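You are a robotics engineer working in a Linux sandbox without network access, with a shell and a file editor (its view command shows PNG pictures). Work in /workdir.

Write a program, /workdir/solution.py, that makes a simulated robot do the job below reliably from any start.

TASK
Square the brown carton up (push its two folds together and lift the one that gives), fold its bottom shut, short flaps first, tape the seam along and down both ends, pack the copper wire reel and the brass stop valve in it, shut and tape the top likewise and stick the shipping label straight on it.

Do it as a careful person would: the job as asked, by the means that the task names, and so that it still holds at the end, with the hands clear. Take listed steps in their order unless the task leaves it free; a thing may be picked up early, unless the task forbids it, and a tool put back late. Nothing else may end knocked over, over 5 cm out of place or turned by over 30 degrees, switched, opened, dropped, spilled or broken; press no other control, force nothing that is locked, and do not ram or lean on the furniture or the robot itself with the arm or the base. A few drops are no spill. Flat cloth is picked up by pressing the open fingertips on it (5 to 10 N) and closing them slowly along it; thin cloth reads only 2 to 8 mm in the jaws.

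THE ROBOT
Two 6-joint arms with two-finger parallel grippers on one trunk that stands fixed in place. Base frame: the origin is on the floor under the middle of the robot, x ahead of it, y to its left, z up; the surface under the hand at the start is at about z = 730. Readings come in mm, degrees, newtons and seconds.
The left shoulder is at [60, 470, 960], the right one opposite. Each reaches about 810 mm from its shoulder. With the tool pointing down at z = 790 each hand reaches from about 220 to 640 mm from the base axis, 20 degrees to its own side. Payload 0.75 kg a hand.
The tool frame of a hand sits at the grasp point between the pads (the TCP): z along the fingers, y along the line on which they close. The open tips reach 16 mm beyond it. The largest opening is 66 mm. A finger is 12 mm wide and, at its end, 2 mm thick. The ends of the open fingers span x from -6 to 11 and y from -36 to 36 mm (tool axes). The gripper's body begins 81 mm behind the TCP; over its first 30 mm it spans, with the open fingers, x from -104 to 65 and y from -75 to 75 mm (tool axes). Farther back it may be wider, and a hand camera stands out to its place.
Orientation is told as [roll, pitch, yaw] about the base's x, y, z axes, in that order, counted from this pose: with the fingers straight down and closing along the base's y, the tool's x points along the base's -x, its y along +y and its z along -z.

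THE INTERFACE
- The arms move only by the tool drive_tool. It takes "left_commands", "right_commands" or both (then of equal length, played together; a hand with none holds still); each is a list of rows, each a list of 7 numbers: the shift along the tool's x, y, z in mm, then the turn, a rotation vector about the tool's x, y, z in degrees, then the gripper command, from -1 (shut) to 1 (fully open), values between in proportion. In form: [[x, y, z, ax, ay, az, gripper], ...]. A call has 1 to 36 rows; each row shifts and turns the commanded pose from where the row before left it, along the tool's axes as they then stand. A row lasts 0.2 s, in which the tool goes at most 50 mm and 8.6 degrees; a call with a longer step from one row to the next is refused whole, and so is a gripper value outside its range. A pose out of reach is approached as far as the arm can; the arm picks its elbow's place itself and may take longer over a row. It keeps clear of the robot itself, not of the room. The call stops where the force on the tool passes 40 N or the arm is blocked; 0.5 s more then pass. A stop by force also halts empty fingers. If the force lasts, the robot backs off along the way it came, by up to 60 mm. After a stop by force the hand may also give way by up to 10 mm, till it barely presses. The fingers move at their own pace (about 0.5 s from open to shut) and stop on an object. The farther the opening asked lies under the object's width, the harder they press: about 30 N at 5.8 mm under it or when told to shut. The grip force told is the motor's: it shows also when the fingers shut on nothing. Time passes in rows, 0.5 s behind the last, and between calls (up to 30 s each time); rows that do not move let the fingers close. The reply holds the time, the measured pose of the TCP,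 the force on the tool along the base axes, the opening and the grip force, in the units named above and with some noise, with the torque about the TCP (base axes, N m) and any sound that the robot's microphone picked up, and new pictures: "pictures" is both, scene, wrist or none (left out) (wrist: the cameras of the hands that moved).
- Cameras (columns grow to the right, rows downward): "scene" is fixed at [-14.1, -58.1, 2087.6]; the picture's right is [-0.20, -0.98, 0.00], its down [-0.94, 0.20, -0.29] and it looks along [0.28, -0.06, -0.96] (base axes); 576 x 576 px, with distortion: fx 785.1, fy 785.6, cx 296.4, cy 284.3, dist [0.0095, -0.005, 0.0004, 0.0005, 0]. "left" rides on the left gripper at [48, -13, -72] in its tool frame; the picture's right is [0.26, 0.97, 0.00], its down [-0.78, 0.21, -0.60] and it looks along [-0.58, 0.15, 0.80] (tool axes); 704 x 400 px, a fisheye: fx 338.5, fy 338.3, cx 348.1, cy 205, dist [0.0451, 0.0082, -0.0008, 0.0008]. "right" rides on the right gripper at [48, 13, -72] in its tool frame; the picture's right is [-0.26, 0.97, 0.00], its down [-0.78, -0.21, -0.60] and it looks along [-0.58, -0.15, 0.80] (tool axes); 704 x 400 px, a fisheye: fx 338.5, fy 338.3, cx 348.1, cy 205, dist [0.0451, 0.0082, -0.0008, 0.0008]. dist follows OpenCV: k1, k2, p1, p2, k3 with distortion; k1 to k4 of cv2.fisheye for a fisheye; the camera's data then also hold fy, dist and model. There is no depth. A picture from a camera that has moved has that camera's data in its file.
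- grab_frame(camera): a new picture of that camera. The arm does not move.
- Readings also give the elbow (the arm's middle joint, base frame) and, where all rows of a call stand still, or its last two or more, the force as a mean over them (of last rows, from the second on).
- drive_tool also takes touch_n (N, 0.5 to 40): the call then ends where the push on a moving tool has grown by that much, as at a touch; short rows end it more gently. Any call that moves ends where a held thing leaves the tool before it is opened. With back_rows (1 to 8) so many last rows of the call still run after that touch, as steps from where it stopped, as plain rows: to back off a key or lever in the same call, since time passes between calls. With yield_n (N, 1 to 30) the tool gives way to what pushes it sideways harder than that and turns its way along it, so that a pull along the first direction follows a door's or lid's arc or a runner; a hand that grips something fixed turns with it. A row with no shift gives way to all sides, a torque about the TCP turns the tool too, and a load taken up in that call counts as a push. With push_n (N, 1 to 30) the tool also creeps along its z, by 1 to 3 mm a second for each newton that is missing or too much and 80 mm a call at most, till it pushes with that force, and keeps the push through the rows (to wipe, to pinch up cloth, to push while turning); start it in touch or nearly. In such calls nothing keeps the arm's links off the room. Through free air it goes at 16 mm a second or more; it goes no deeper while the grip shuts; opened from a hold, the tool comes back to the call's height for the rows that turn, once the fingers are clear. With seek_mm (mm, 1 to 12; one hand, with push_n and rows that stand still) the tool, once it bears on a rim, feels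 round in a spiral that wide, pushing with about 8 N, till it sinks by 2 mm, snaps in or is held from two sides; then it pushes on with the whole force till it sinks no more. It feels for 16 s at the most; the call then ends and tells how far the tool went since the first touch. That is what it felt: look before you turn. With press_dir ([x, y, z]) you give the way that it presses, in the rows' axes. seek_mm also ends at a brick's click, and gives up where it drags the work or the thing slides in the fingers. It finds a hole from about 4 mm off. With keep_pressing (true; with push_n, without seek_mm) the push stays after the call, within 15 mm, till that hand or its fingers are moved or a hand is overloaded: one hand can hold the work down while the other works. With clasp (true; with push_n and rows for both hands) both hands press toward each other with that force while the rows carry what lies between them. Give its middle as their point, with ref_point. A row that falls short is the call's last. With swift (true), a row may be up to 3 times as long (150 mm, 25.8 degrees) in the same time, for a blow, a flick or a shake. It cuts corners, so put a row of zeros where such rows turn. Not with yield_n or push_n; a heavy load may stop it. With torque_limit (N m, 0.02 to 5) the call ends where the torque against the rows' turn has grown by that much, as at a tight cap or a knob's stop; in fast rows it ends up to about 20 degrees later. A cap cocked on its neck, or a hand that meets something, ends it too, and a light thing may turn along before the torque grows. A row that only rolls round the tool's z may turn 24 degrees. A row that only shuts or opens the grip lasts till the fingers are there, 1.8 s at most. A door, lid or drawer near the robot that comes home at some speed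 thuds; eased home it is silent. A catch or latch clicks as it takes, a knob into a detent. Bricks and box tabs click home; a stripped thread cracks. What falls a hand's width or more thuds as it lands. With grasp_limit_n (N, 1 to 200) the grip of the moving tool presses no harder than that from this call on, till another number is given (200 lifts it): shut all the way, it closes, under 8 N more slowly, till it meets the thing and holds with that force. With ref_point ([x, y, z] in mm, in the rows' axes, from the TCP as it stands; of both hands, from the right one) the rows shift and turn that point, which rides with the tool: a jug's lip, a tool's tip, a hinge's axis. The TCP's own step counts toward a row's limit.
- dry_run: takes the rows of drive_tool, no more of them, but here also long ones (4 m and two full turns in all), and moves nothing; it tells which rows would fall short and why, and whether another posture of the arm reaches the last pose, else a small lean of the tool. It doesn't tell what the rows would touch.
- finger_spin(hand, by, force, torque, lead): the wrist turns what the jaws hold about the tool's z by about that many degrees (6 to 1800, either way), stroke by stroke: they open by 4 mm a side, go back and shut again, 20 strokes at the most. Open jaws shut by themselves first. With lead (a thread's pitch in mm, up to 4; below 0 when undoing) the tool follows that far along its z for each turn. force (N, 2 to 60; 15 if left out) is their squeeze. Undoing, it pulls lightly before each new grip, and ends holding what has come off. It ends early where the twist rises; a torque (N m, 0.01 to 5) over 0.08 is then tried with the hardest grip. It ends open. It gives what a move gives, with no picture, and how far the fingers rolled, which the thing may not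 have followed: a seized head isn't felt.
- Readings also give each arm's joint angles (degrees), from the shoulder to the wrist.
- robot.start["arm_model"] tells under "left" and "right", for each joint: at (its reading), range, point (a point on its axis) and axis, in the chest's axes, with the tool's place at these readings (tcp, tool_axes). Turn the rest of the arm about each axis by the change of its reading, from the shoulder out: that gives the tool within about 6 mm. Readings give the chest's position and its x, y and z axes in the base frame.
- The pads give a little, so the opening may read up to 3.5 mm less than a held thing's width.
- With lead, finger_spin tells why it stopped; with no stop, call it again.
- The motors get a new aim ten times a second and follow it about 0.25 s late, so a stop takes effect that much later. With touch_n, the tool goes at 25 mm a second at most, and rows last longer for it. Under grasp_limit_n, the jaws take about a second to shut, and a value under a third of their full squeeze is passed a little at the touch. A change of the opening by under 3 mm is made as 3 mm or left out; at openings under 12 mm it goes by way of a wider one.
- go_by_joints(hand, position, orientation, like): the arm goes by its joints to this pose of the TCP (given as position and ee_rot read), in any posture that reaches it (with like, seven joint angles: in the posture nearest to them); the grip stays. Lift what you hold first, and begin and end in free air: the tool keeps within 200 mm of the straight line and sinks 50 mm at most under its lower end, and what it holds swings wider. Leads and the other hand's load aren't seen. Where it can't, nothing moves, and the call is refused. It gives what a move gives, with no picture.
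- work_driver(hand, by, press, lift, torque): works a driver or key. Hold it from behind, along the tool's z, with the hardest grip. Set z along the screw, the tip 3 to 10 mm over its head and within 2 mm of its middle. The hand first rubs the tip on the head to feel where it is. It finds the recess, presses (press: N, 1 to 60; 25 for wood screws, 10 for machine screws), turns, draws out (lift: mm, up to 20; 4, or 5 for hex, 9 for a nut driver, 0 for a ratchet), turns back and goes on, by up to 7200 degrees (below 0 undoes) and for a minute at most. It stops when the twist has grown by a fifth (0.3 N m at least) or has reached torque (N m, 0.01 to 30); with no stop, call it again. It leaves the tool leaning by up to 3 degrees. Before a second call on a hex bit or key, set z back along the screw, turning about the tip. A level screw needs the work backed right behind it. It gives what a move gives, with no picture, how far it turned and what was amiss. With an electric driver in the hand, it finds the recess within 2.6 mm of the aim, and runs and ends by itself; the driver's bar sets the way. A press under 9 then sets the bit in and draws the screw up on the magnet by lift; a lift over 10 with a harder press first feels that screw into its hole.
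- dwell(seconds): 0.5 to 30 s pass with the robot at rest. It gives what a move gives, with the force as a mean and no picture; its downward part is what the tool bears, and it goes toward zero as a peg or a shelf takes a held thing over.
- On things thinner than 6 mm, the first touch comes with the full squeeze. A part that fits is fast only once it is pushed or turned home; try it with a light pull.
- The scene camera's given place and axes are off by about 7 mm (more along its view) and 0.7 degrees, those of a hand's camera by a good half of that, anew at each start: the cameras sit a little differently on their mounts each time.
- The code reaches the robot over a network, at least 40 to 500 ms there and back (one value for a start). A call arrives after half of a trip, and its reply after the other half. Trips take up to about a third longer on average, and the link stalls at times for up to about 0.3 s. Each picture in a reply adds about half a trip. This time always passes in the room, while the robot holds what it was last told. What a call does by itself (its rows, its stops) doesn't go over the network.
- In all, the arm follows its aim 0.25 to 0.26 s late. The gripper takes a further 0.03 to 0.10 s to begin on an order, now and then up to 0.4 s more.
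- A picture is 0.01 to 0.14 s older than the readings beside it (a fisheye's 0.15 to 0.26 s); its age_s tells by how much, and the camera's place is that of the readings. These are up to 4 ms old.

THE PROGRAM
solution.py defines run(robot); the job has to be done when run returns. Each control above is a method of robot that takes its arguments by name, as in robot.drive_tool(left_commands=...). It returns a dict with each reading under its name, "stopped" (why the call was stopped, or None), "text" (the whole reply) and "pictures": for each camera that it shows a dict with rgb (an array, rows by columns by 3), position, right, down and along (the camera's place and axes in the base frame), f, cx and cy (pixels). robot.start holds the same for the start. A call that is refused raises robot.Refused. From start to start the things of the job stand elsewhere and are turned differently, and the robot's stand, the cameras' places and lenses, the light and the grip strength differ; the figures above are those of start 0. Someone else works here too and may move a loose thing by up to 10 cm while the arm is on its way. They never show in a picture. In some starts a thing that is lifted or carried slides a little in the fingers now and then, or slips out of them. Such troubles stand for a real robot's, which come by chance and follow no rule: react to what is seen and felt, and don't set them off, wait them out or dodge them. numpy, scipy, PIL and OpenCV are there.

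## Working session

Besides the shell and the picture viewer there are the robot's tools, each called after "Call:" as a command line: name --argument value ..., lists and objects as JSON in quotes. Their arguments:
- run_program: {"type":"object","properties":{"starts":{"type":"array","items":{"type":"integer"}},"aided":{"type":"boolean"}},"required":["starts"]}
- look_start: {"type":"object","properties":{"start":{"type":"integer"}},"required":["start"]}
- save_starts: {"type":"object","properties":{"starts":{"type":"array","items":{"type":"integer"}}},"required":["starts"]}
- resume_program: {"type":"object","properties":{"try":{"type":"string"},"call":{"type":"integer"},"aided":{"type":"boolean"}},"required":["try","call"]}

Start 0 reads:
time_s: 0.0
left_position: [343.0, 81.5, 1024.3]
left_ee_rot: [0.8, 0.7, -0.3]
left_force: [-0.5, -0.1, -0.5]
left_ft_torque: [-0.02, -0.06, 0.01]
left_gripper_width: 65.9
left_gripper_force: 0.0
left_joint angles: [53.9, 26.0, 0.0, 60.1, 0.1, 94.9, 53.6]
left_elbow: [169.3, 321.1, 1203.9]
right_position: [391.1, -273.3, 1038.5]
right_ee_rot: [-0.5, 0.7, 0.1]
right_force: [0.1, 0.3, 0.0]
right_ft_torque: [0.03, -0.03, 0.02]
right_gripper_width: 65.9
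right_gripper_force: 0.0
right_joint angles: [30.7, 5.6, 0.0, 87.2, 0.0, 88.1, 30.6]
right_elbow: [136.0, -425.0, 1253.3]
chest position: [0.0, 0.1, 960.0]
chest axes: [[1.0, 0.0, 0.0], [0.0, 1.0, 0.0], [0.0, 0.0, 1.0]]
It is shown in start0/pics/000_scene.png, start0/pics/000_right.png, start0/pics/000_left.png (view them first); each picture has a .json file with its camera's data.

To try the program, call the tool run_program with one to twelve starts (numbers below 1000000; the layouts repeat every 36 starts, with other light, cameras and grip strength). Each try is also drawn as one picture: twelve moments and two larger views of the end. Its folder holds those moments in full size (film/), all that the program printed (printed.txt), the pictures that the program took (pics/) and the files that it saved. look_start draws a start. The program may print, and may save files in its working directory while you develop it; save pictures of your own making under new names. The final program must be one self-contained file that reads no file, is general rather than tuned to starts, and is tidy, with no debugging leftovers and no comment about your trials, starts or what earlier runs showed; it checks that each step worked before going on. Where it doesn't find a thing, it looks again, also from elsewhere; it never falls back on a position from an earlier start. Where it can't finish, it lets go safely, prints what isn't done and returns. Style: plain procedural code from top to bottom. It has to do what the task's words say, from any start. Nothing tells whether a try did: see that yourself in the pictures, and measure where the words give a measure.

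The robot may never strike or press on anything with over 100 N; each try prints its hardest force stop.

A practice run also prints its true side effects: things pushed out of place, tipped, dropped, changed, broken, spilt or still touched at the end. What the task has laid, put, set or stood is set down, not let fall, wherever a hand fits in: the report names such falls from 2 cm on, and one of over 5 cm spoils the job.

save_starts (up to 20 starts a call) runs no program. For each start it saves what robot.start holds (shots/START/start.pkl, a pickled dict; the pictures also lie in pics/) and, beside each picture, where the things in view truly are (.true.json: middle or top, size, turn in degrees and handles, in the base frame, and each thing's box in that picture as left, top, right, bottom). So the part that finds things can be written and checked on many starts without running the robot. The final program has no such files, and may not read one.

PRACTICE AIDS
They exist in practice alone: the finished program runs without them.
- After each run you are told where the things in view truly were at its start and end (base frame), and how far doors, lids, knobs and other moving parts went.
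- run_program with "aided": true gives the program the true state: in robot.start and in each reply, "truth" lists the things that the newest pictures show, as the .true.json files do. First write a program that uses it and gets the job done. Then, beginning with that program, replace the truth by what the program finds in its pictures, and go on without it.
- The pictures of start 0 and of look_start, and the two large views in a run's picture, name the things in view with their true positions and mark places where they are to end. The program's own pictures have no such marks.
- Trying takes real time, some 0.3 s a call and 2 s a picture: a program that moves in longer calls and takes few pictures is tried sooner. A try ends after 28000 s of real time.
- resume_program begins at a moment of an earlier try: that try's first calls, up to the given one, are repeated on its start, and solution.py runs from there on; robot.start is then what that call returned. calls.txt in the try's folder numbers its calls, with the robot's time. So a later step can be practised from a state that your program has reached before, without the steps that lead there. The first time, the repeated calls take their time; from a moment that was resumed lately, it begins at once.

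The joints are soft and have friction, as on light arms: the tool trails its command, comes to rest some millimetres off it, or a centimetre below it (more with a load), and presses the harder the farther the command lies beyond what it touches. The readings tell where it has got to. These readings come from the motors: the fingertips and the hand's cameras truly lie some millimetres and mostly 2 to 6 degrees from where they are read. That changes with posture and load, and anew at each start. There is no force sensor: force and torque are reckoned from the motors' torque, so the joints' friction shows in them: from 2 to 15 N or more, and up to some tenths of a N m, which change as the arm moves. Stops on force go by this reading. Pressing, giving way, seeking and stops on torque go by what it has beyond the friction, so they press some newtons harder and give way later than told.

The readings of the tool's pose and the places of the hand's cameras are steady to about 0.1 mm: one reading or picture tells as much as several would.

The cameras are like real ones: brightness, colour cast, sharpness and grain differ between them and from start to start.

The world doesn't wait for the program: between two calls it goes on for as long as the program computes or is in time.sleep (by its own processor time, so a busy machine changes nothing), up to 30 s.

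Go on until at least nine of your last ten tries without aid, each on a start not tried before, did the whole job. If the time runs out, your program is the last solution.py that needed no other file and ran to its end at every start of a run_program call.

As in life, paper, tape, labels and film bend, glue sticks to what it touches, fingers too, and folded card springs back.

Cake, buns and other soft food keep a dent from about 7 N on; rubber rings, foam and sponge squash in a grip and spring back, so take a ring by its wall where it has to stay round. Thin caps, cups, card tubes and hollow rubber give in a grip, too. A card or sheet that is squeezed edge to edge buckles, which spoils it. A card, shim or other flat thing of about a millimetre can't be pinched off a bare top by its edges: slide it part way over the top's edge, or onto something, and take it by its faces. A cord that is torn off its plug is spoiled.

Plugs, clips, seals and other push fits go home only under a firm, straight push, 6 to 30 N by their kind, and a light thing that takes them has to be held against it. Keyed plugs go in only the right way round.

```bash
cd /workdir; ls -laR . | head -50; cat start0/pics/*.json; nproc; free -g; python3 -V
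```

```text
.:
total 16
drwxr-xr-x  4 agent agent 4096 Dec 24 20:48 .
drwxr-xr-x 22 root  root  4096 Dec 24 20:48 ..
drwxr-xr-x  2 agent agent 4096 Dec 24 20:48 pics
drwxr-xr-x  3 agent agent 4096 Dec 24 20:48 start0

./pics:
total 8
drwxr-xr-x 2 agent agent 4096 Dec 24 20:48 .
drwxr-xr-x 4 agent agent 4096 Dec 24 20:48 ..

./start0:
total 12
drwxr-xr-x 3 agent agent 4096 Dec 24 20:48 .
drwxr-xr-x 4 agent agent 4096 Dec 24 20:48 ..
drwxr-xr-x 2 agent agent 4096 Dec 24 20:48 pics

./start0/pics:
total 1340
drwxr-xr-x 2 agent agent   4096 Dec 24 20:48 .
drwxr-xr-x 3 agent agent   4096 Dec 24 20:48 ..
-rw-r--r-- 1 agent agent    269 Jan  1  1970 000_left.json
-rw-r--r-- 1 agent agent 403087 Jan  1  1970 000_left.png
-rw-r--r-- 1 agent agent    274 Jan  1  1970 000_right.json
-rw-r--r-- 1 agent agent 427447 Jan  1  1970 000_right.png
-rw-r--r-- 1 agent agent    272 Jan  1  1970 000_scene.json
-rw-r--r-- 1 agent agent 515167 Jan  1  1970 000_scene.png
{"position": [295.8, 69.1, 1096.7], "right": [-0.2519, 0.9677, 0.015], "down": [0.783, 0.1946, 0.5908], "along": [0.5688, 0.1605, -0.8067], "f": 338.5, "cx": 348.1, "cy": 205.0, "fy": 338.3, "dist": [0.0451, 0.0082, -0.0008, 0.0008], "model": "fisheye", "age_s": 0.179}{"position": [343.9, -260.0, 1111.3], "right": [0.254, 0.9672, -0.0119], "down": [0.7828, -0.1984, 0.5899], "along": [0.5681, -0.1591, -0.8074], "f": 338.5, "cx": 348.1, "cy": 205.0, "fy": 338.3, "dist": [0.0451, 0.0082, -0.0008, 0.0008], "model": "fisheye", "age_s": 0.231}{"position": [-14.1, -58.1, 2087.6], "right": [-0.2039, -0.979, 0.0], "down": [-0.9379, 0.1953, -0.2866], "along": [0.2806, -0.0584, -0.958], "f": 785.1, "cx": 296.4, "cy": 284.3, "fy": 785.6, "dist": [0.0095, -0.005, 0.0004, 0.0005, 0], "model": "radial", "age_s": 0.076}2
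               total        used        free      shared  buff/cache   available
Mem:               3           0           3           0           0           3
Swap:              0           0           0
Python 3.13.15
```

View /workdir/start0/pics/000_scene.png

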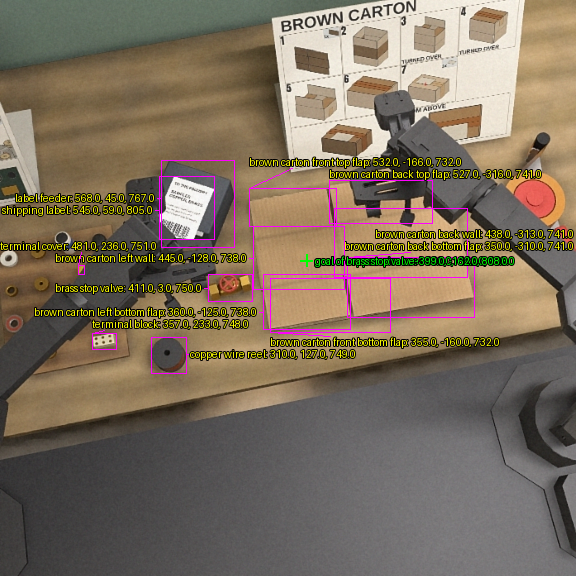

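View /workdir/start0/pics/000_right.png

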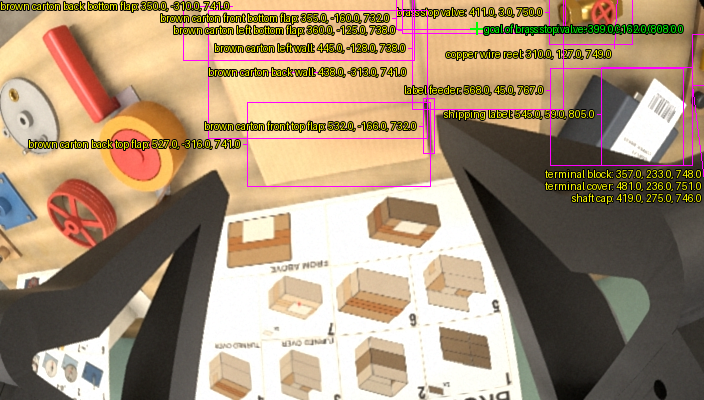

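View /workdir/start0/pics/000_left.png

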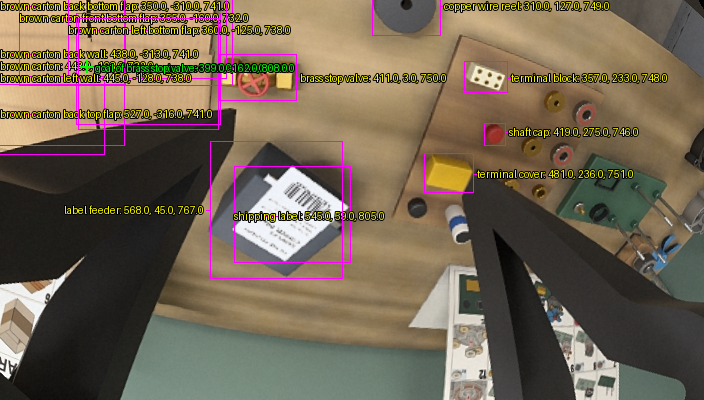

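Call:
save_starts --starts '[0,1,2,3,4,5,6,7,8,9,10,11,12,13,14,15,16,17]'

```text
shots/0: start.pkl, pics/000_scene.true.json, pics/000_right.true.json, pics/000_left.true.json
shots/1: start.pkl, pics/000_scene.true.json, pics/000_right.true.json, pics/000_left.true.json
shots/2: start.pkl, pics/000_scene.true.json, pics/000_right.true.json, pics/000_left.true.json
shots/3: start.pkl, pics/000_scene.true.json, pics/000_right.true.json, pics/000_left.true.json
shots/4: start.pkl, pics/000_scene.true.json, pics/000_right.true.json, pics/000_left.true.json
shots/5: start.pkl, pics/000_scene.true.json, pics/000_right.true.json, pics/000_left.true.json
shots/6: start.pkl, pics/000_scene.true.json, pics/000_right.true.json, pics/000_left.true.json
shots/7: start.pkl, pics/000_scene.true.json, pics/000_right.true.json, pics/000_left.true.json
shots/8: start.pkl, pics/000_scene.true.json, pics/000_right.true.json, pics/000_left.true.json
shots/9: start.pkl, pics/000_scene.true.json, pics/000_right.true.json, pics/000_left.true.json
shots/10: start.pkl, pics/000_scene.true.json, pics/000_right.true.json, pics/000_left.true.json
shots/11: start.pkl, pics/000_scene.true.json, pics/000_right.true.json, pics/000_left.true.json
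shots/12: start.pkl, pics/000_scene.true.json, pics/000_right.true.json, pics/000_left.true.json
shots/13: start.pkl, pics/000_scene.true.json, pics/000_right.true.json, pics/000_left.true.json
shots/14: start.pkl, pics/000_scene.true.json, pics/000_right.true.json, pics/000_left.true.json
shots/15: start.pkl, pics/000_scene.true.json, pics/000_right.true.json, pics/000_left.true.json
shots/16: start.pkl, pics/000_scene.true.json, pics/000_right.true.json, pics/000_left.true.json
shots/17: start.pkl, pics/000_scene.true.json, pics/000_right.true.json, pics/000_left.true.json
```

```bash
cd /workdir; ls -R shots/0; python3 -c "
import json,pickle
d=json.load(open('shots/0/pics/000_scene.true.json'))
print(type(d))
if isinstance(d,dict):
  for k,v in d.items():
    if isinstance(v,list):
      for x in v: print(k,x)
    else: print(k,v)
else:
  for x in d: print(x)
s=pickle.load(open('shots/0/start.pkl','rb'))
for k,v in s.items():
  if k!='pictures': print(k,v)
print({k:{a:b for a,b in v.items() if a!='rgb'} for k,v in s['pictures'].items()})
"
```

```text
shots/0:
pics
start.pkl

shots/0/pics:
000_left.json
000_left.png
000_left.true.json
000_right.json
000_right.png
000_right.true.json
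000_scene.json
000_scene.png
000_scene.true.json
<class 'dict'>
time_s 0.0
things {'name': 'brown carton', 'centre': [443.0, -163.0, 732.0], 'size': [220.0, 101.0, 4.0], 'yaw': -92.0, 'tilt': 0, 'foot_top_z': [730.0, 733.0]}
things {'name': 'copper wire reel', 'centre': [310.0, 127.0, 749.0], 'size': [54.0, 54.0, 38.0], 'yaw': 87.0, 'tilt': 0, 'foot_top_z': [730.0, 768.0], 'box': [151, 337, 186, 373]}
things {'name': 'brown carton inside', 'top': [399.0, -162.0, 808.0], 'size': [208.0, 138.0], 'yaw': -92.0}
things {'name': 'brass stop valve', 'centre': [411.0, 3.0, 750.0], 'size': [72.0, 32.0, 41.0], 'yaw': 95.0, 'tilt': 0, 'foot_top_z': [730.0, 771.0], 'box': [208, 274, 252, 301]}
things {'name': 'shipping label', 'centre': [545.0, 59.0, 805.0], 'size': [76.0, 114.0, 0.0], 'yaw': -120.0, 'tilt': 0, 'foot_top_z': [804.0, 806.0], 'box': [159, 176, 214, 239]}
things {'name': 'brown carton back bottom flap', 'centre': [350.0, -310.0, 741.0], 'handles': [[319.0, -345.0, 741.0]], 'moves': 'turns', 'axis': [-0.03, -1.0, 0.0], 'pivot': [388.0, -311.0, 741.0], 'now': 0.0, 'shut_open': [90.0, 0.0], 'box': [347, 257, 474, 317]}
things {'name': 'brown carton back wall', 'centre': [438.0, -313.0, 741.0], 'moves': 'turns', 'axis': [-1.0, 0.03, 0.0], 'pivot': [435.0, -423.0, 739.0], 'now': 178.0, 'shut_open': [90.0, 0.0], 'box': [334, 208, 467, 277]}
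things {'name': 'terminal block', 'centre': [357.0, 233.0, 748.0], 'size': [36.0, 18.0, 16.0], 'yaw': -90.0, 'tilt': 0, 'foot_top_z': [740.0, 756.0], 'box': [92, 333, 116, 349]}
things {'name': 'brown carton front bottom flap', 'centre': [355.0, -160.0, 732.0], 'handles': [[326.0, -124.0, 732.0]], 'moves': 'turns', 'axis': [0.03, 1.0, 0.0], 'pivot': [393.0, -162.0, 732.0], 'now': 0.0, 'shut_open': [90.0, 0.0], 'box': [270, 278, 390, 332]}
things {'name': 'brown carton back top flap', 'centre': [527.0, -316.0, 741.0], 'handles': [[557.0, -317.0, 741.0]], 'moves': 'turns', 'axis': [0.03, 1.0, 0.0], 'pivot': [489.0, -315.0, 741.0], 'now': 0.0, 'shut_open': [90.0, 0.0], 'box': [329, 180, 432, 223]}
things {'name': 'brown carton left bottom flap', 'centre': [360.0, -125.0, 738.0], 'handles': [[329.0, -148.0, 739.0]], 'moves': 'turns', 'axis': [-0.03, -1.0, 0.03], 'pivot': [398.0, -127.0, 738.0], 'now': 0.0, 'shut_open': [90.0, 0.0], 'box': [263, 274, 350, 329]}
things {'name': 'brown carton left wall', 'centre': [445.0, -128.0, 738.0], 'moves': 'turns', 'axis': [-1.0, 0.03, 0.0], 'pivot': [442.0, -203.0, 739.0], 'now': 2.0, 'shut_open': [90.0, 0.0], 'box': [253, 226, 344, 289]}
things {'name': 'terminal cover', 'centre': [481.0, 236.0, 751.0], 'size': [50.0, 32.0, 22.0], 'yaw': -90.0, 'tilt': 0, 'foot_top_z': [740.0, 762.0], 'box': [78, 265, 84, 274]}
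things {'name': 'label feeder', 'centre': [568.0, 45.0, 767.0], 'size': [120.0, 118.0, 75.0], 'yaw': -120.0, 'tilt': 0, 'foot_top_z': [730.0, 805.0], 'box': [161, 160, 234, 247]}
things {'name': 'shaft cap', 'centre': [419.0, 275.0, 746.0], 'size': [22.0, 22.0, 13.0], 'yaw': -90.0, 'tilt': 0, 'foot_top_z': [740.0, 753.0]}
things {'name': 'brown carton front top flap', 'centre': [532.0, -166.0, 732.0], 'handles': [[562.0, -167.0, 732.0]], 'moves': 'turns', 'axis': [-0.03, -1.0, 0.0], 'pivot': [494.0, -165.0, 732.0], 'now': 0.0, 'shut_open': [90.0, 0.0], 'box': [249, 188, 336, 226]}
stopped None
text time_s: 0.0
left_position: [343.0, 81.5, 1024.3]
left_ee_rot: [0.8, 0.7, -0.3]
left_force: [-0.5, -0.1, -0.5]
left_ft_torque: [-0.02, -0.06, 0.01]
left_gripper_width: 65.9
left_gripper_force: 0.0
left_joint angles: [53.9, 26.0, 0.0, 60.1, 0.1, 94.9, 53.6]
left_elbow: [169.3, 321.1, 1203.9]
right_position: [391.1, -273.3, 1038.5]
right_ee_rot: [-0.5, 0.7, 0.1]
right_force: [0.1, 0.3, 0.0]
right_ft_torque: [0.03, -0.03, 0.02]
right_gripper_width: 65.9
right_gripper_force: 0.0
right_joint angles: [30.7, 5.6, 0.0, 87.2, 0.0, 88.1, 30.6]
right_elbow: [136.0, -425.0, 1253.3]
chest position: [0.0, 0.1, 960.0]
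chest axes: [[1.0, 0.0, 0.0], [0.0, 1.0, 0.0], [0.0, 0.0, 1.0]]
time_s 0.0
left_position [343.0, 81.5, 1024.3]
left_ee_rot [0.8, 0.7, -0.3]
left_force [-0.5, -0.1, -0.5]
left_ft_torque [-0.02, -0.06, 0.01]
left_gripper_width 65.9
left_gripper_force 0.0
left_joint angles [53.9, 26.0, 0.0, 60.1, 0.1, 94.9, 53.6]
left_elbow [169.3, 321.1, 1203.9]
right_position [391.1, -273.3, 1038.5]
right_ee_rot [-0.5, 0.7, 0.1]
right_force [0.1, 0.3, 0.0]
right_ft_torque [0.03, -0.03, 0.02]
right_gripper_width 65.9
right_gripper_force 0.0
right_joint angles [30.7, 5.6, 0.0, 87.2, 0.0, 88.1, 30.6]
right_elbow [136.0, -425.0, 1253.3]
chest position [0.0, 0.1, 960.0]
chest axes [[1.0, 0.0, 0.0], [0.0, 1.0, 0.0], [0.0, 0.0, 1.0]]
arm_model {'left': {'at': [53.9, 25.97, 0.0, 60.14, 0.11, 94.94, 53.59], 'range': [[-175.0, 175.0], [-104.0, 70.0], [0.0, 0.0], [2.0, 178.0], [-175.0, 175.0], [-105.0, 126.0], [-175.0, 175.0]], 'point': [[60.0, 470.0, -48.1], [60.0, 470.0, 0.0], [60.0, 470.0, 0.0], [169.0, 320.6, 243.6], [286.5, 159.4, 257.2], [345.3, 78.8, 264.0], [344.0, 80.2, 159.2]], 'axis': [[0.0, 0.0, -1.0], [0.808, 0.5892, 0.0], [0.0, 0.0, 0.0], [0.808, 0.5892, 0.0], [-0.5879, 0.8061, -0.0678], [0.8081, 0.5891, -0.002], [0.0124, -0.0137, 0.9998]], 'slides': [False, False, False, False, False, False, False], 'tcp': [342.9, 81.5, 64.2], 'tool_axes': [[-0.9999, 0.0047, 0.0117], [0.0049, 0.9999, 0.0136], [-0.0116, 0.0137, -0.9998]]}, 'right': {'at': [30.71, 5.63, 0.0, 87.17, -0.03, 88.09, 30.56], 'range': [[-175.0, 175.0], [-104.0, 70.0], [0.0, 0.0], [2.0, 178.0], [-175.0, 175.0], [-105.0, 126.0], [-175.0, 175.0]], 'point': [[60.0, -470.0, -48.0], [60.0, -470.0, 0.0], [60.0, -470.0, 0.0], [136.2, -424.7, 292.7], [308.0, -322.7, 283.0], [393.9, -271.7, 278.1], [392.5, -272.6, 173.4]], 'axis': [[0.0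, 0.0, 1.0], [-0.5107, 0.8598, 0.0], [0.0, 0.0, 0.0], [-0.5107, 0.8598, 0.0], [0.8588, 0.51, -0.0488], [-0.5107, 0.8598, -0.0004], [-0.0131, -0.0083, -0.9999]], 'slides': [False, False, False, False, False, False, False], 'tcp': [391.3, -273.4, 78.4], 'tool_axes': [[-0.9999, -0.0017, 0.0124], [-0.0018, 1.0, -0.0083], [-0.0123, -0.0083, -0.9999]]}}
{'scene': {'position': array([ -14.1,  -58.1, 2087.6]), 'right': array([-0.2039, -0.979 ,  0.    ]), 'down': array([-0.9379,  0.1953, -0.2866]), 'along': array([ 0.2806, -0.0584, -0.958 ]), 'f': 785.1, 'cx': 296.4, 'cy': 284.3, 'fy': 785.6, 'dist': array([ 0.0095, -0.005 ,  0.0004,  0.0005,  0.    ]), 'model': 'radial', 'age_s': 0.076}, 'right': {'position': array([ 343.9, -260. , 1111.3]), 'right': array([ 0.254 ,  0.9672, -0.0119]), 'down': array([ 0.7828, -0.1984,  0.5899]), 'along': array([ 0.5681, -0.1591, -0.8074]), 'f': 338.5, 'cx': 348.1, 'cy': 205.0, 'fy': 338.3, 'dist': array([ 0.0451,  0.0082, -0.0008,  0.0008]), 'model': 'fisheye', 'age_s': 0.231}, 'left': {'position': array([ 295.8,   69.1, 1096.7]), 'right': array([-0.2519,  0.9677,  0.015 ]), 'down': array([0.783 , 0.1946, 0.5908]), 'along': array([ 0.5688,  0.1605, -0.8067]), 'f': 338.5, 'cx': 348.1, 'cy': 205.0, 'fy': 338.3, 'dist': array([ 0.0451,  0.0082, -0.0008,  0.0008]), 'model': 'fisheye', 'age_s': 0.179}}
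```

Call:
save_starts --starts '[18,19,20,21,22,23,24,25,26,27,28,29,30,31,32,33,34,35]'

```text
shots/18: start.pkl, pics/000_scene.true.json, pics/000_right.true.json, pics/000_left.true.json
shots/19: start.pkl, pics/000_scene.true.json, pics/000_right.true.json, pics/000_left.true.json
shots/20: start.pkl, pics/000_scene.true.json, pics/000_right.true.json, pics/000_left.true.json
shots/21: start.pkl, pics/000_scene.true.json, pics/000_right.true.json, pics/000_left.true.json
shots/22: start.pkl, pics/000_scene.true.json, pics/000_right.true.json, pics/000_left.true.json
shots/23: start.pkl, pics/000_scene.true.json, pics/000_right.true.json, pics/000_left.true.json
shots/24: start.pkl, pics/000_scene.true.json, pics/000_right.true.json, pics/000_left.true.json
shots/25: start.pkl, pics/000_scene.true.json, pics/000_right.true.json, pics/000_left.true.json
shots/26: start.pkl, pics/000_scene.true.json, pics/000_right.true.json, pics/000_left.true.json
shots/27: start.pkl, pics/000_scene.true.json, pics/000_right.true.json, pics/000_left.true.json
shots/28: start.pkl, pics/000_scene.true.json, pics/000_right.true.json, pics/000_left.true.json
shots/29: start.pkl, pics/000_scene.true.json, pics/000_right.true.json, pics/000_left.true.json
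shots/30: start.pkl, pics/000_scene.true.json, pics/000_right.true.json, pics/000_left.true.json
shots/31: start.pkl, pics/000_scene.true.json, pics/000_right.true.json, pics/000_left.true.json
shots/32: start.pkl, pics/000_scene.true.json, pics/000_right.true.json, pics/000_left.true.json
shots/33: start.pkl, pics/000_scene.true.json, pics/000_right.true.json, pics/000_left.true.json
shots/34: start.pkl, pics/000_scene.true.json, pics/000_right.true.json, pics/000_left.true.json
shots/35: start.pkl, pics/000_scene.true.json, pics/000_right.true.json, pics/000_left.true.json
```

```bash
cd /workdir; mkdir -p v; cat > truths.py <<'E'
import json,pickle,sys
def truth(s):
    out={}
    for c in ['scene','left','right']:
        d=json.load(open(f'shots/{s}/pics/000_{c}.true.json'))
        for t in d['things']:
            out.setdefault(t['name'],t)
    return out
if __name__=='__main__':
    names={}
    for s in range(36):
        T=truth(s)
        st=pickle.load(open(f'shots/{s}/start.pkl','rb'))
        print('--',s, st['left_position'],st['right_position'],st['chest position'], st['pictures']['scene']['position'])
        for n in T:
            names[n]=names.get(n,0)+1
        for n,t in T.items():
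            if n in('brown carton','copper wire reel','brass stop valve','shipping label','label feeder','brown carton inside') or 'tape' in n:
                print('   ',n,t.get('centre',t.get('top')),t.get('size'),t.get('yaw'),t.get('handles',''))
    print(names)
E
python3 truths.py
```

```text
-- 0 [343.0, 81.5, 1024.3] [391.1, -273.3, 1038.5] [0.0, 0.1, 960.0] [ -14.1  -58.1 2087.6]
    brown carton [443.0, -163.0, 732.0] [220.0, 101.0, 4.0] -92.0 
    copper wire reel [310.0, 127.0, 749.0] [54.0, 54.0, 38.0] 87.0 
    brown carton inside [399.0, -162.0, 808.0] [208.0, 138.0] -92.0 
    brass stop valve [411.0, 3.0, 750.0] [72.0, 32.0, 41.0] 95.0 
    shipping label [545.0, 59.0, 805.0] [76.0, 114.0, 0.0] -120.0 
    label feeder [568.0, 45.0, 767.0] [120.0, 118.0, 75.0] -120.0 
-- 1 [428.4, 337.5, 1058.4] [287.6, -12.6, 938.0] [-0.1, -0.1, 960.0] [ 240.9   96.3 1769.1]
    brown carton [470.0, 20.0, 732.0] [220.0, 101.0, 4.0] -90.0 
    copper wire reel [317.0, 237.0, 749.0] [54.0, 54.0, 38.0] 128.0 
    brown carton inside [425.0, 20.0, 808.0] [208.0, 138.0] -90.0 
    brass stop valve [433.0, 316.0, 750.0] [72.0, 32.0, 41.0] -51.0 
    shipping label [565.0, 255.0, 805.0] [76.0, 114.0, 0.0] -90.0 
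    label feeder [591.0, 255.0, 767.0] [120.0, 118.0, 75.0] -90.0 
-- 2 [410.2, 255.2, 1035.2] [392.3, -139.7, 974.3] [-0.0, -0.1, 960.0] [ 241.8  106.8 1716.6]
    brown carton [473.0, -80.0, 732.0] [220.0, 101.0, 4.0] -76.0 
    copper wire reel [370.0, 153.0, 749.0] [54.0, 54.0, 38.0] -125.0 
    brown carton inside [430.0, -91.0, 808.0] [208.0, 138.0] -76.0 
    brass stop valve [316.0, 252.0, 750.0] [72.0, 32.0, 41.0] 173.0 
    shipping label [505.0, 211.0, 805.0] [76.0, 114.0, 0.0] -87.0 
    label feeder [531.0, 213.0, 767.0] [120.0, 118.0, 75.0] -87.0 
-- 3 [389.2, 148.1, 975.6] [415.9, -197.3, 964.6] [-0.2, -0.1, 960.2] [ 267.7  -86.1 1745.1]
    brown carton [389.0, -171.0, 732.0] [220.0, 101.0, 4.0] -86.0 
    copper wire reel [346.0, 140.0, 749.0] [54.0, 54.0, 38.0] 105.0 
    brown carton inside [344.0, -174.0, 808.0] [208.0, 138.0] -86.0 
    brass stop valve [481.0, 74.0, 750.0] [72.0, 32.0, 41.0] -79.0 
    shipping label [561.0, 100.0, 805.0] [76.0, 114.0, 0.0] -86.0 
-- 4 [323.8, 139.5, 993.9] [316.7, -156.0, 1045.8] [-0.1, -0.1, 960.2] [ 200.2  112.9 1717.6]
    brown carton [420.0, -130.0, 732.0] [220.0, 101.0, 4.0] -90.0 
    copper wire reel [314.0, 155.0, 749.0] [54.0, 54.0, 38.0] -109.0 
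    brown carton inside [375.0, -130.0, 808.0] [208.0, 138.0] -90.0 
    brass stop valve [384.0, 50.0, 750.0] [72.0, 32.0, 41.0] -174.0 
    shipping label [515.0, 105.0, 805.0] [76.0, 114.0, 0.0] -90.0 
    label feeder [541.0, 105.0, 767.0] [120.0, 118.0, 75.0] -90.0 
-- 5 [270.0, 103.6, 1064.7] [392.7, -140.2, 971.1] [0.0, -0.0, 960.0] [  81.4   19.3 2086.8]
    copper wire reel [313.0, 93.0, 749.0] [54.0, 54.0, 38.0] 0.0 
    brown carton inside [416.0, -63.0, 808.0] [208.0, 138.0] -87.0 
    brass stop valve [496.0, 127.0, 750.0] [72.0, 32.0, 41.0] -89.0 
    shipping label [565.0, 136.0, 805.0] [76.0, 114.0, 0.0] -89.0 
    label feeder [591.0, 137.0, 767.0] [120.0, 118.0, 75.0] -89.0 
    red tape gun [463.0, -476.0, 759.0] [307.0, 125.0, 58.0] 7.0 [[372.0, -504.0, 759.0]]
-- 6 [340.3, 92.6, 1044.6] [376.6, -179.4, 994.5] [0.0, 0.1, 960.0] [-103.3 -151.1 2015.4]
    brown carton [420.0, -130.0, 732.0] [220.0, 101.0, 4.0] -90.0 
    copper wire reel [311.0, 153.0, 749.0] [54.0, 54.0, 38.0] -101.0 
    brown carton inside [375.0, -130.0, 808.0] [208.0, 138.0] -90.0 
    brass stop valve [399.0, 22.0, 750.0] [72.0, 32.0, 41.0] -178.0 
    shipping label [515.0, 105.0, 805.0] [76.0, 114.0, 0.0] -90.0 
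    label feeder [541.0, 105.0, 767.0] [120.0, 118.0, 75.0] -90.0 
-- 7 [316.5, 157.7, 1044.5] [314.3, -159.8, 1037.3] [0.0, 0.1, 960.1] [ 268.4  118.2 1702.2]
    brown carton [386.0, -125.0, 732.0] [220.0, 101.0, 4.0] -81.0 
    copper wire reel [379.0, 207.0, 749.0] [54.0, 54.0, 38.0] -118.0 
    brown carton inside [342.0, -133.0, 808.0] [208.0, 138.0] -81.0 
    brass stop valve [290.0, 126.0, 750.0] [72.0, 32.0, 41.0] 115.0 
    shipping label [532.0, 183.0, 805.0] [76.0, 114.0, 0.0] -94.0 
    label feeder [558.0, 181.0, 767.0] [120.0, 118.0, 75.0] -94.0 
-- 8 [327.8, 129.5, 1015.9] [322.2, -142.1, 1035.7] [-0.1, -0.1, 959.9] [ 325.8 1212.4 1790.4]
    brown carton [493.0, -123.0, 732.0] [220.0, 101.0, 4.0] -104.0 
    copper wire reel [417.0, 96.0, 749.0] [54.0, 54.0, 38.0] -7.0 
    brown carton inside [450.0, -112.0, 808.0] [208.0, 138.0] -104.0 
    brass stop valve [327.0, 80.0, 750.0] [72.0, 32.0, 41.0] -10.0 
    shipping label [544.0, 120.0, 805.0] [76.0, 114.0, 0.0] -95.0 
    label feeder [570.0, 118.0, 767.0] [120.0, 118.0, 75.0] -95.0 
-- 9 [321.4, 146.2, 1006.5] [344.6, -75.6, 1008.0] [-0.0, -0.1, 960.1] [ 309.2  218.7 1688. ]
    copper wire reel [426.0, 228.0, 749.0] [54.0, 54.0, 38.0] 5.0 
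    brown carton inside [391.0, -46.0, 808.0] [208.0, 138.0] -102.0 
    brass stop valve [396.0, 148.0, 750.0] [72.0, 32.0, 41.0] -146.0 
    shipping label [581.0, 180.0, 805.0] [76.0, 114.0, 0.0] -71.0 
    label feeder [605.0, 189.0, 767.0] [120.0, 118.0, 75.0] -71.0 
-- 10 [324.0, 140.8, 1051.7] [334.2, -111.4, 1042.0] [0.1, 0.1, 960.1] [  59.4  -35.3 1664.8]
    brown carton [357.0, -122.0, 732.0] [220.0, 101.0, 4.0] -93.0 
    copper wire reel [317.0, 79.0, 749.0] [54.0, 54.0, 38.0] -108.0 
    brown carton inside [312.0, -119.0, 808.0] [208.0, 138.0] -93.0 
    brass stop valve [340.0, 173.0, 750.0] [72.0, 32.0, 41.0] 158.0 
    shipping label [506.0, 201.0, 805.0] [76.0, 114.0, 0.0] -108.0 
    label feeder [531.0, 193.0, 767.0] [120.0, 118.0, 75.0] -108.0 
-- 11 [386.8, 155.1, 983.1] [316.1, -158.4, 1056.9] [0.0, -0.0, 960.1] [  16.4  -56.9 1686. ]
    brown carton [420.0, -80.0, 732.0] [220.0, 101.0, 4.0] -90.0 
    copper wire reel [292.0, 78.0, 749.0] [54.0, 54.0, 38.0] 86.0 
    brown carton inside [375.0, -80.0, 808.0] [208.0, 138.0] -90.0 
    brass stop valve [477.0, 59.0, 750.0] [72.0, 32.0, 41.0] -177.0 
    shipping label [515.0, 155.0, 805.0] [76.0, 114.0, 0.0] -90.0 
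    label feeder [541.0, 155.0, 767.0] [120.0, 118.0, 75.0] -90.0 
-- 12 [328.2, 258.5, 1036.7] [283.1, -50.7, 938.6] [0.1, -0.0, 959.9] [ 228.1  -10.8 1816. ]
    brown carton [352.0, -12.0, 732.0] [220.0, 101.0, 4.0] -73.0 
    copper wire reel [316.0, 343.0, 749.0] [54.0, 54.0, 38.0] -80.0 
    brown carton inside [310.0, -25.0, 808.0] [208.0, 138.0] -73.0 
    brass stop valve [311.0, 241.0, 750.0] [72.0, 32.0, 41.0] -148.0 
    shipping label [479.0, 286.0, 805.0] [76.0, 114.0, 0.0] -121.0 
    label feeder [501.0, 272.0, 767.0] [120.0, 118.0, 75.0] -121.0 
    red tape gun [437.0, -321.0, 759.0] [307.0, 125.0, 58.0] -3.0 [[343.0, -333.0, 759.0]]
-- 13 [349.0, 229.5, 1019.1] [276.0, -81.1, 1041.3] [-0.0, -0.0, 960.1] [ 201.    71.5 1726.4]
    brown carton [408.0, -43.0, 732.0] [220.0, 101.0, 4.0] -94.0 
    copper wire reel [331.0, 189.0, 749.0] [54.0, 54.0, 38.0] -27.0 
    brown carton inside [363.0, -40.0, 808.0] [208.0, 138.0] -94.0 
    brass stop valve [443.0, 182.0, 750.0] [72.0, 32.0, 41.0] -67.0 
    shipping label [548.0, 258.0, 805.0] [76.0, 114.0, 0.0] -122.0 
    label feeder [570.0, 245.0, 767.0] [120.0, 118.0, 75.0] -122.0 
-- 14 [377.8, 176.6, 997.2] [334.2, -112.3, 1048.0] [-0.1, -0.2, 959.9] [ 185.7   90.  1680.8]
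    brown carton [420.0, -80.0, 732.0] [220.0, 101.0, 4.0] -90.0 
    copper wire reel [420.0, 150.0, 749.0] [54.0, 54.0, 38.0] -29.0 
    brown carton inside [375.0, -80.0, 808.0] [208.0, 138.0] -90.0 
    brass stop valve [315.0, 93.0, 750.0] [72.0, 32.0, 41.0] 111.0 
    shipping label [515.0, 155.0, 805.0] [76.0, 114.0, 0.0] -90.0 
    label feeder [541.0, 155.0, 767.0] [120.0, 118.0, 75.0] -90.0 
-- 15 [313.7, 162.6, 1048.5] [330.3, -124.2, 1000.3] [-0.1, 0.1, 960.0] [  86.8   80.1 1735.8]
    copper wire reel [297.0, 229.0, 749.0] [54.0, 54.0, 38.0] 164.0 
    brown carton inside [451.0, -60.0, 808.0] [208.0, 138.0] -90.0 
    brass stop valve [330.0, 86.0, 750.0] [72.0, 32.0, 41.0] -7.0 
    shipping label [555.0, 148.0, 805.0] [76.0, 114.0, 0.0] -78.0 
    label feeder [580.0, 154.0, 767.0] [120.0, 118.0, 75.0] -78.0 
-- 16 [345.2, 69.8, 1019.3] [442.5, -315.4, 1029.3] [0.1, 0.0, 960.0] [ 118.1 -277.3 2040. ]
    brown carton [456.0, -146.0, 732.0] [220.0, 101.0, 4.0] -78.0 
    copper wire reel [377.0, 70.0, 749.0] [54.0, 54.0, 38.0] 142.0 
    brown carton inside [412.0, -155.0, 808.0] [208.0, 138.0] -78.0 
    brass stop valve [282.0, 25.0, 750.0] [72.0, 32.0, 41.0] 178.0 
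    shipping label [510.0, 87.0, 805.0] [76.0, 114.0, 0.0] -62.0 
    label feeder [533.0, 99.0, 767.0] [120.0, 118.0, 75.0] -62.0 
    red tape gun [448.0, -501.0, 759.0] [307.0, 125.0, 58.0] 12.0 [[360.0, -537.0, 759.0]]
-- 17 [367.0, 198.0, 1041.6] [332.8, -114.9, 1003.9] [0.2, 0.1, 960.1] [ 170.4  197.7 1725.9]
    brown carton [470.0, -80.0, 732.0] [220.0, 101.0, 4.0] -90.0 
    copper wire reel [327.0, 241.0, 749.0] [54.0, 54.0, 38.0] -43.0 
    brown carton inside [425.0, -80.0, 808.0] [208.0, 138.0] -90.0 
    brass stop valve [321.0, 79.0, 750.0] [72.0, 32.0, 41.0] 32.0 
    shipping label [565.0, 155.0, 805.0] [76.0, 114.0, 0.0] -90.0 
    label feeder [591.0, 155.0, 767.0] [120.0, 118.0, 75.0] -90.0 
-- 18 [316.7, 156.4, 1025.4] [388.6, -149.8, 972.9] [0.1, 0.1, 960.2] [ 266.1   72.3 1755.6]
    copper wire reel [368.0, 197.0, 749.0] [54.0, 54.0, 38.0] -160.0 
    brown carton inside [379.0, -66.0, 808.0] [208.0, 138.0] -117.0 
    brass stop valve [273.0, 56.0, 750.0] [72.0, 32.0, 41.0] -86.0 
    shipping label [513.0, 153.0, 805.0] [76.0, 114.0, 0.0] -75.0 
    label feeder [539.0, 159.0, 767.0] [120.0, 118.0, 75.0] -75.0 
-- 19 [332.3, 117.3, 987.8] [374.0, -184.5, 1020.4] [0.1, 0.1, 959.9] [ 182.3  -86.  1719.8]
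    copper wire reel [348.0, 133.0, 749.0] [54.0, 54.0, 38.0] 59.0 
    brown carton inside [455.0, -66.0, 808.0] [208.0, 138.0] -126.0 
    brass stop valve [324.0, 62.0, 750.0] [72.0, 32.0, 41.0] 177.0 
    shipping label [550.0, 119.0, 805.0] [76.0, 114.0, 0.0] -82.0 
    label feeder [576.0, 122.0, 767.0] [120.0, 118.0, 75.0] -82.0 
-- 20 [348.0, 231.4, 1067.4] [349.2, -45.4, 967.6] [0.0, -0.2, 960.0] [ -52.6  -60.7 1976.7]
    brown carton [367.0, 21.0, 732.0] [220.0, 101.0, 4.0] -93.0 
    copper wire reel [453.0, 223.0, 749.0] [54.0, 54.0, 38.0] 27.0 
    brown carton inside [323.0, 24.0, 808.0] [208.0, 138.0] -93.0 
    brass stop valve [360.0, 265.0, 750.0] [72.0, 32.0, 41.0] -85.0 
    shipping label [566.0, 201.0, 805.0] [76.0, 114.0, 0.0] -91.0 
-- 21 [341.5, 86.7, 981.5] [419.4, -286.4, 1037.9] [0.1, 0.0, 960.0] [ 276.9 -128.3 1767.5]
    copper wire reel [377.0, 134.0, 749.0] [54.0, 54.0, 38.0] -106.0 
    brown carton inside [448.0, -128.0, 808.0] [208.0, 138.0] -99.0 
    brass stop valve [312.0, -28.0, 750.0] [72.0, 32.0, 41.0] -116.0 
    shipping label [481.0, 70.0, 805.0] [76.0, 114.0, 0.0] -77.0 
    label feeder [506.0, 76.0, 767.0] [120.0, 118.0, 75.0] -77.0 
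-- 22 [349.4, 229.3, 1014.6] [279.1, -72.9, 1039.9] [-0.1, -0.0, 960.1] [ 283.8   70.2 1811. ]
    brown carton [396.0, -64.0, 732.0] [220.0, 101.0, 4.0] -78.0 
    copper wire reel [315.0, 284.0, 749.0] [54.0, 54.0, 38.0] -141.0 
    brown carton inside [352.0, -73.0, 808.0] [208.0, 138.0] -78.0 
    brass stop valve [343.0, 160.0, 750.0] [72.0, 32.0, 41.0] -111.0 
    shipping label [483.0, 259.0, 805.0] [76.0, 114.0, 0.0] -100.0 
    label feeder [508.0, 254.0, 767.0] [120.0, 118.0, 75.0] -100.0 
-- 23 [283.3, 51.6, 1054.9] [368.0, -274.4, 991.3] [0.2, 0.1, 959.9] [ 232.2 -196.6 1791.7]
    brown carton [340.0, -155.0, 732.0] [220.0, 101.0, 4.0] -75.0 
    copper wire reel [310.0, 20.0, 749.0] [54.0, 54.0, 38.0] -138.0 
    brown carton inside [296.0, -166.0, 808.0] [208.0, 138.0] -75.0 
    brass stop valve [511.0, 145.0, 750.0] [72.0, 32.0, 41.0] 7.0 
    shipping label [474.0, 40.0, 805.0] [76.0, 114.0, 0.0] -96.0 
    red tape gun [410.0, -508.0, 759.0] [307.0, 125.0, 58.0] 4.0 [[318.0, -531.0, 759.0]]
    label feeder [500.0, 37.0, 767.0] [120.0, 118.0, 75.0] -96.0 
-- 24 [349.5, 42.4, 967.8] [376.1, -270.2, 1003.0] [-0.0, -0.1, 960.0] [ 166.5 -166.8 1723. ]
    brown carton [335.0, -224.0, 732.0] [220.0, 101.0, 4.0] -94.0 
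    copper wire reel [287.0, 64.0, 749.0] [54.0, 54.0, 38.0] -85.0 
    brown carton inside [290.0, -221.0, 808.0] [208.0, 138.0] -94.0 
    brass stop valve [366.0, 101.0, 750.0] [72.0, 32.0, 41.0] 122.0 
    shipping label [489.0, 98.0, 805.0] [76.0, 114.0, 0.0] -120.0 
    label feeder [511.0, 85.0, 767.0] [120.0, 118.0, 75.0] -120.0 
-- 25 [394.8, 132.9, 964.1] [345.7, -234.9, 1036.8] [0.0, 0.1, 960.0] [ 193.4  -26.5 1742.6]
    brown carton [499.0, -182.0, 732.0] [220.0, 101.0, 4.0] -120.0 
    copper wire reel [310.0, -6.0, 749.0] [54.0, 54.0, 38.0] 102.0 
    brown carton inside [460.0, -160.0, 808.0] [208.0, 138.0] -120.0 
    brass stop valve [398.0, 142.0, 750.0] [72.0, 32.0, 41.0] -132.0 
    shipping label [564.0, 75.0, 805.0] [76.0, 114.0, 0.0] -89.0 
    label feeder [590.0, 75.0, 767.0] [120.0, 118.0, 75.0] -89.0 
-- 26 [365.2, 325.1, 983.7] [347.3, -57.8, 1001.8] [-0.2, 0.0, 960.0] [6.8400e+01 2.0000e+00 2.0715e+03]
    brown carton [377.0, 26.0, 732.0] [220.0, 101.0, 4.0] -78.0 
    copper wire reel [484.0, 192.0, 749.0] [54.0, 54.0, 38.0] 98.0 
    brown carton inside [333.0, 17.0, 808.0] [208.0, 138.0] -78.0 
    brass stop valve [427.0, 304.0, 750.0] [72.0, 32.0, 41.0] 8.0 
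    shipping label [597.0, 192.0, 805.0] [76.0, 114.0, 0.0] -91.0 
-- 27 [326.3, 134.6, 1025.9] [273.3, -91.8, 1063.8] [0.1, 0.1, 960.0] [ 267.5 -120.4 1787.4]
    copper wire reel [326.0, 229.0, 749.0] [54.0, 54.0, 38.0] -17.0 
    brown carton inside [412.0, -108.0, 808.0] [208.0, 138.0] -83.0 
    brass stop valve [350.0, 100.0, 750.0] [72.0, 32.0, 41.0] -114.0 
    shipping label [481.0, 140.0, 805.0] [76.0, 114.0, 0.0] -58.0 
    label feeder [503.0, 154.0, 767.0] [120.0, 118.0, 75.0] -58.0 
-- 28 [365.4, 295.5, 1018.0] [282.6, -56.4, 1042.5] [0.0, 0.1, 960.1] [ 209.5  159.7 1727.5]
    brown carton [356.0, -21.0, 732.0] [220.0, 101.0, 4.0] -110.0 
    copper wire reel [290.0, 250.0, 749.0] [54.0, 54.0, 38.0] -74.0 
    brown carton inside [314.0, -6.0, 808.0] [208.0, 138.0] -110.0 
    brass stop valve [405.0, 161.0, 750.0] [72.0, 32.0, 41.0] -3.0 
    shipping label [496.0, 212.0, 805.0] [76.0, 114.0, 0.0] -93.0 
    label feeder [522.0, 211.0, 767.0] [120.0, 118.0, 75.0] -93.0 
-- 29 [390.5, 290.8, 1002.1] [340.9, -87.0, 982.9] [-0.1, 0.1, 960.0] [ 311.8  203.5 1750.9]
    brown carton [374.0, -53.0, 732.0] [220.0, 101.0, 4.0] -101.0 
    copper wire reel [314.0, 221.0, 749.0] [54.0, 54.0, 38.0] 135.0 
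    brown carton inside [331.0, -45.0, 808.0] [208.0, 138.0] -101.0 
    brass stop valve [350.0, 123.0, 750.0] [72.0, 32.0, 41.0] 14.0 
    shipping label [474.0, 201.0, 805.0] [76.0, 114.0, 0.0] -111.0 
    label feeder [498.0, 192.0, 767.0] [120.0, 118.0, 75.0] -111.0 
-- 30 [323.1, 142.1, 1004.1] [329.0, -126.4, 1025.1] [-0.1, -0.1, 960.0] [ 233.5   39.4 1714.6]
    brown carton [420.0, -80.0, 732.0] [220.0, 101.0, 4.0] -90.0 
    copper wire reel [347.0, 145.0, 749.0] [54.0, 54.0, 38.0] -170.0 
    brown carton inside [375.0, -80.0, 808.0] [208.0, 138.0] -90.0 
    brass stop valve [269.0, 129.0, 750.0] [72.0, 32.0, 41.0] -74.0 
    shipping label [515.0, 155.0, 805.0] [76.0, 114.0, 0.0] -90.0 
    label feeder [541.0, 155.0, 767.0] [120.0, 118.0, 75.0] -90.0 
-- 31 [275.5, 85.3, 1058.0] [327.0, -130.9, 1053.1] [-0.1, -0.0, 960.1] [ 322.7 -316.1 1708.8]
    brown carton [392.0, -129.0, 732.0] [220.0, 101.0, 4.0] -59.0 
    copper wire reel [345.0, 151.0, 749.0] [54.0, 54.0, 38.0] -13.0 
    brown carton inside [354.0, -152.0, 808.0] [208.0, 138.0] -59.0 
    brass stop valve [452.0, 94.0, 750.0] [72.0, 32.0, 41.0] 143.0 
    shipping label [543.0, 189.0, 805.0] [76.0, 114.0, 0.0] -85.0 
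    label feeder [569.0, 191.0, 767.0] [120.0, 118.0, 75.0] -85.0 
-- 32 [282.2, 61.5, 1046.1] [369.7, -193.4, 1002.6] [0.1, -0.1, 960.0] [  84.2   32.3 2029. ]
    brown carton [401.0, -149.0, 732.0] [220.0, 101.0, 4.0] -77.0 
    copper wire reel [470.0, 30.0, 749.0] [54.0, 54.0, 38.0] 105.0 
    brown carton inside [357.0, -159.0, 808.0] [208.0, 138.0] -77.0 
    brass stop valve [344.0, 86.0, 750.0] [72.0, 32.0, 41.0] -151.0 
    shipping label [501.0, 148.0, 805.0] [76.0, 114.0, 0.0] -79.0 
    label feeder [527.0, 153.0, 767.0] [120.0, 118.0, 75.0] -79.0 
    red tape gun [509.0, -512.0, 759.0] [307.0, 125.0, 58.0] -2.0 [[415.0, -527.0, 759.0]]
-- 33 [415.3, 229.6, 1007.8] [342.9, -79.7, 1002.1] [-0.0, 0.1, 960.2] [ 222.1  116.4 1747.3]
    brown carton [403.0, -37.0, 732.0] [220.0, 101.0, 4.0] -91.0 
    copper wire reel [369.0, 243.0, 749.0] [54.0, 54.0, 38.0] -13.0 
    brown carton inside [358.0, -36.0, 808.0] [208.0, 138.0] -91.0 
    brass stop valve [399.0, 126.0, 750.0] [72.0, 32.0, 41.0] -154.0 
    shipping label [560.0, 114.0, 805.0] [76.0, 114.0, 0.0] -86.0 
-- 34 [278.8, 75.3, 1064.1] [312.3, -165.0, 1048.1] [-0.0, -0.1, 959.9] [  69.3   37.1 1739.4]
    brown carton [393.0, -162.0, 732.0] [220.0, 101.0, 4.0] -59.0 
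    copper wire reel [307.0, 87.0, 749.0] [54.0, 54.0, 38.0] 170.0 
    brown carton inside [355.0, -185.0, 808.0] [208.0, 138.0] -59.0 
    brass stop valve [536.0, 9.0, 750.0] [72.0, 32.0, 41.0] -6.0 
    shipping label [444.0, 139.0, 805.0] [76.0, 114.0, 0.0] -106.0 
    label feeder [469.0, 132.0, 767.0] [120.0, 118.0, 75.0] -106.0 
-- 35 [325.9, 135.0, 1028.3] [322.7, -143.0, 1011.5] [-0.1, -0.0, 959.8] [  56.   -67.3 2126. ]
    brown carton [350.0, -131.0, 732.0] [220.0, 101.0, 4.0] -94.0 
    copper wire reel [299.0, 242.0, 749.0] [54.0, 54.0, 38.0] -58.0 
    brown carton inside [306.0, -128.0, 808.0] [208.0, 138.0] -94.0 
    brass stop valve [286.0, 129.0, 750.0] [72.0, 32.0, 41.0] -71.0 
    shipping label [503.0, 96.0, 805.0] [76.0, 114.0, 0.0] -71.0 
    label feeder [528.0, 104.0, 767.0] [120.0, 118.0, 75.0] -71.0 
{'brown carton': 29, 'copper wire reel': 36, 'brown carton inside': 36, 'brass stop valve': 36, 'shipping label': 36, 'brown carton back bottom flap': 36, 'brown carton back wall': 33, 'terminal block': 36, 'brown carton front bottom flap': 35, 'brown carton back top flap': 22, 'brown carton left bottom flap': 35, 'brown carton left wall': 33, 'terminal cover': 31, 'label feeder': 32, 'shaft cap': 23, 'brown carton front top flap': 24, 'brown carton left top flap': 27, 'thumb nut': 7, 'speed knob': 9, 'carton leaflet': 1, 'red tape gun': 5, 'capacitor': 6, 'motor parts board': 4}
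```

```bash
cd /workdir; python3 -c "
from PIL import Image
for k in range(4):
    W=Image.new('RGB',(576*3,400*3))
    for i in range(9):
        im=Image.open(f'shots/{k*9+i}/pics/000_scene.png').crop((0,0,576,400))
        W.paste(im,((i%3)*576,(i//3)*400))
    W.save(f'v/all{k}.png')
Image.open('shots/0/pics/000_scene.png').crop((130,0,576,400)).resize((446*3,1200),Image.LANCZOS).save('v/s0.png')
"
```

```text
(no output)
```

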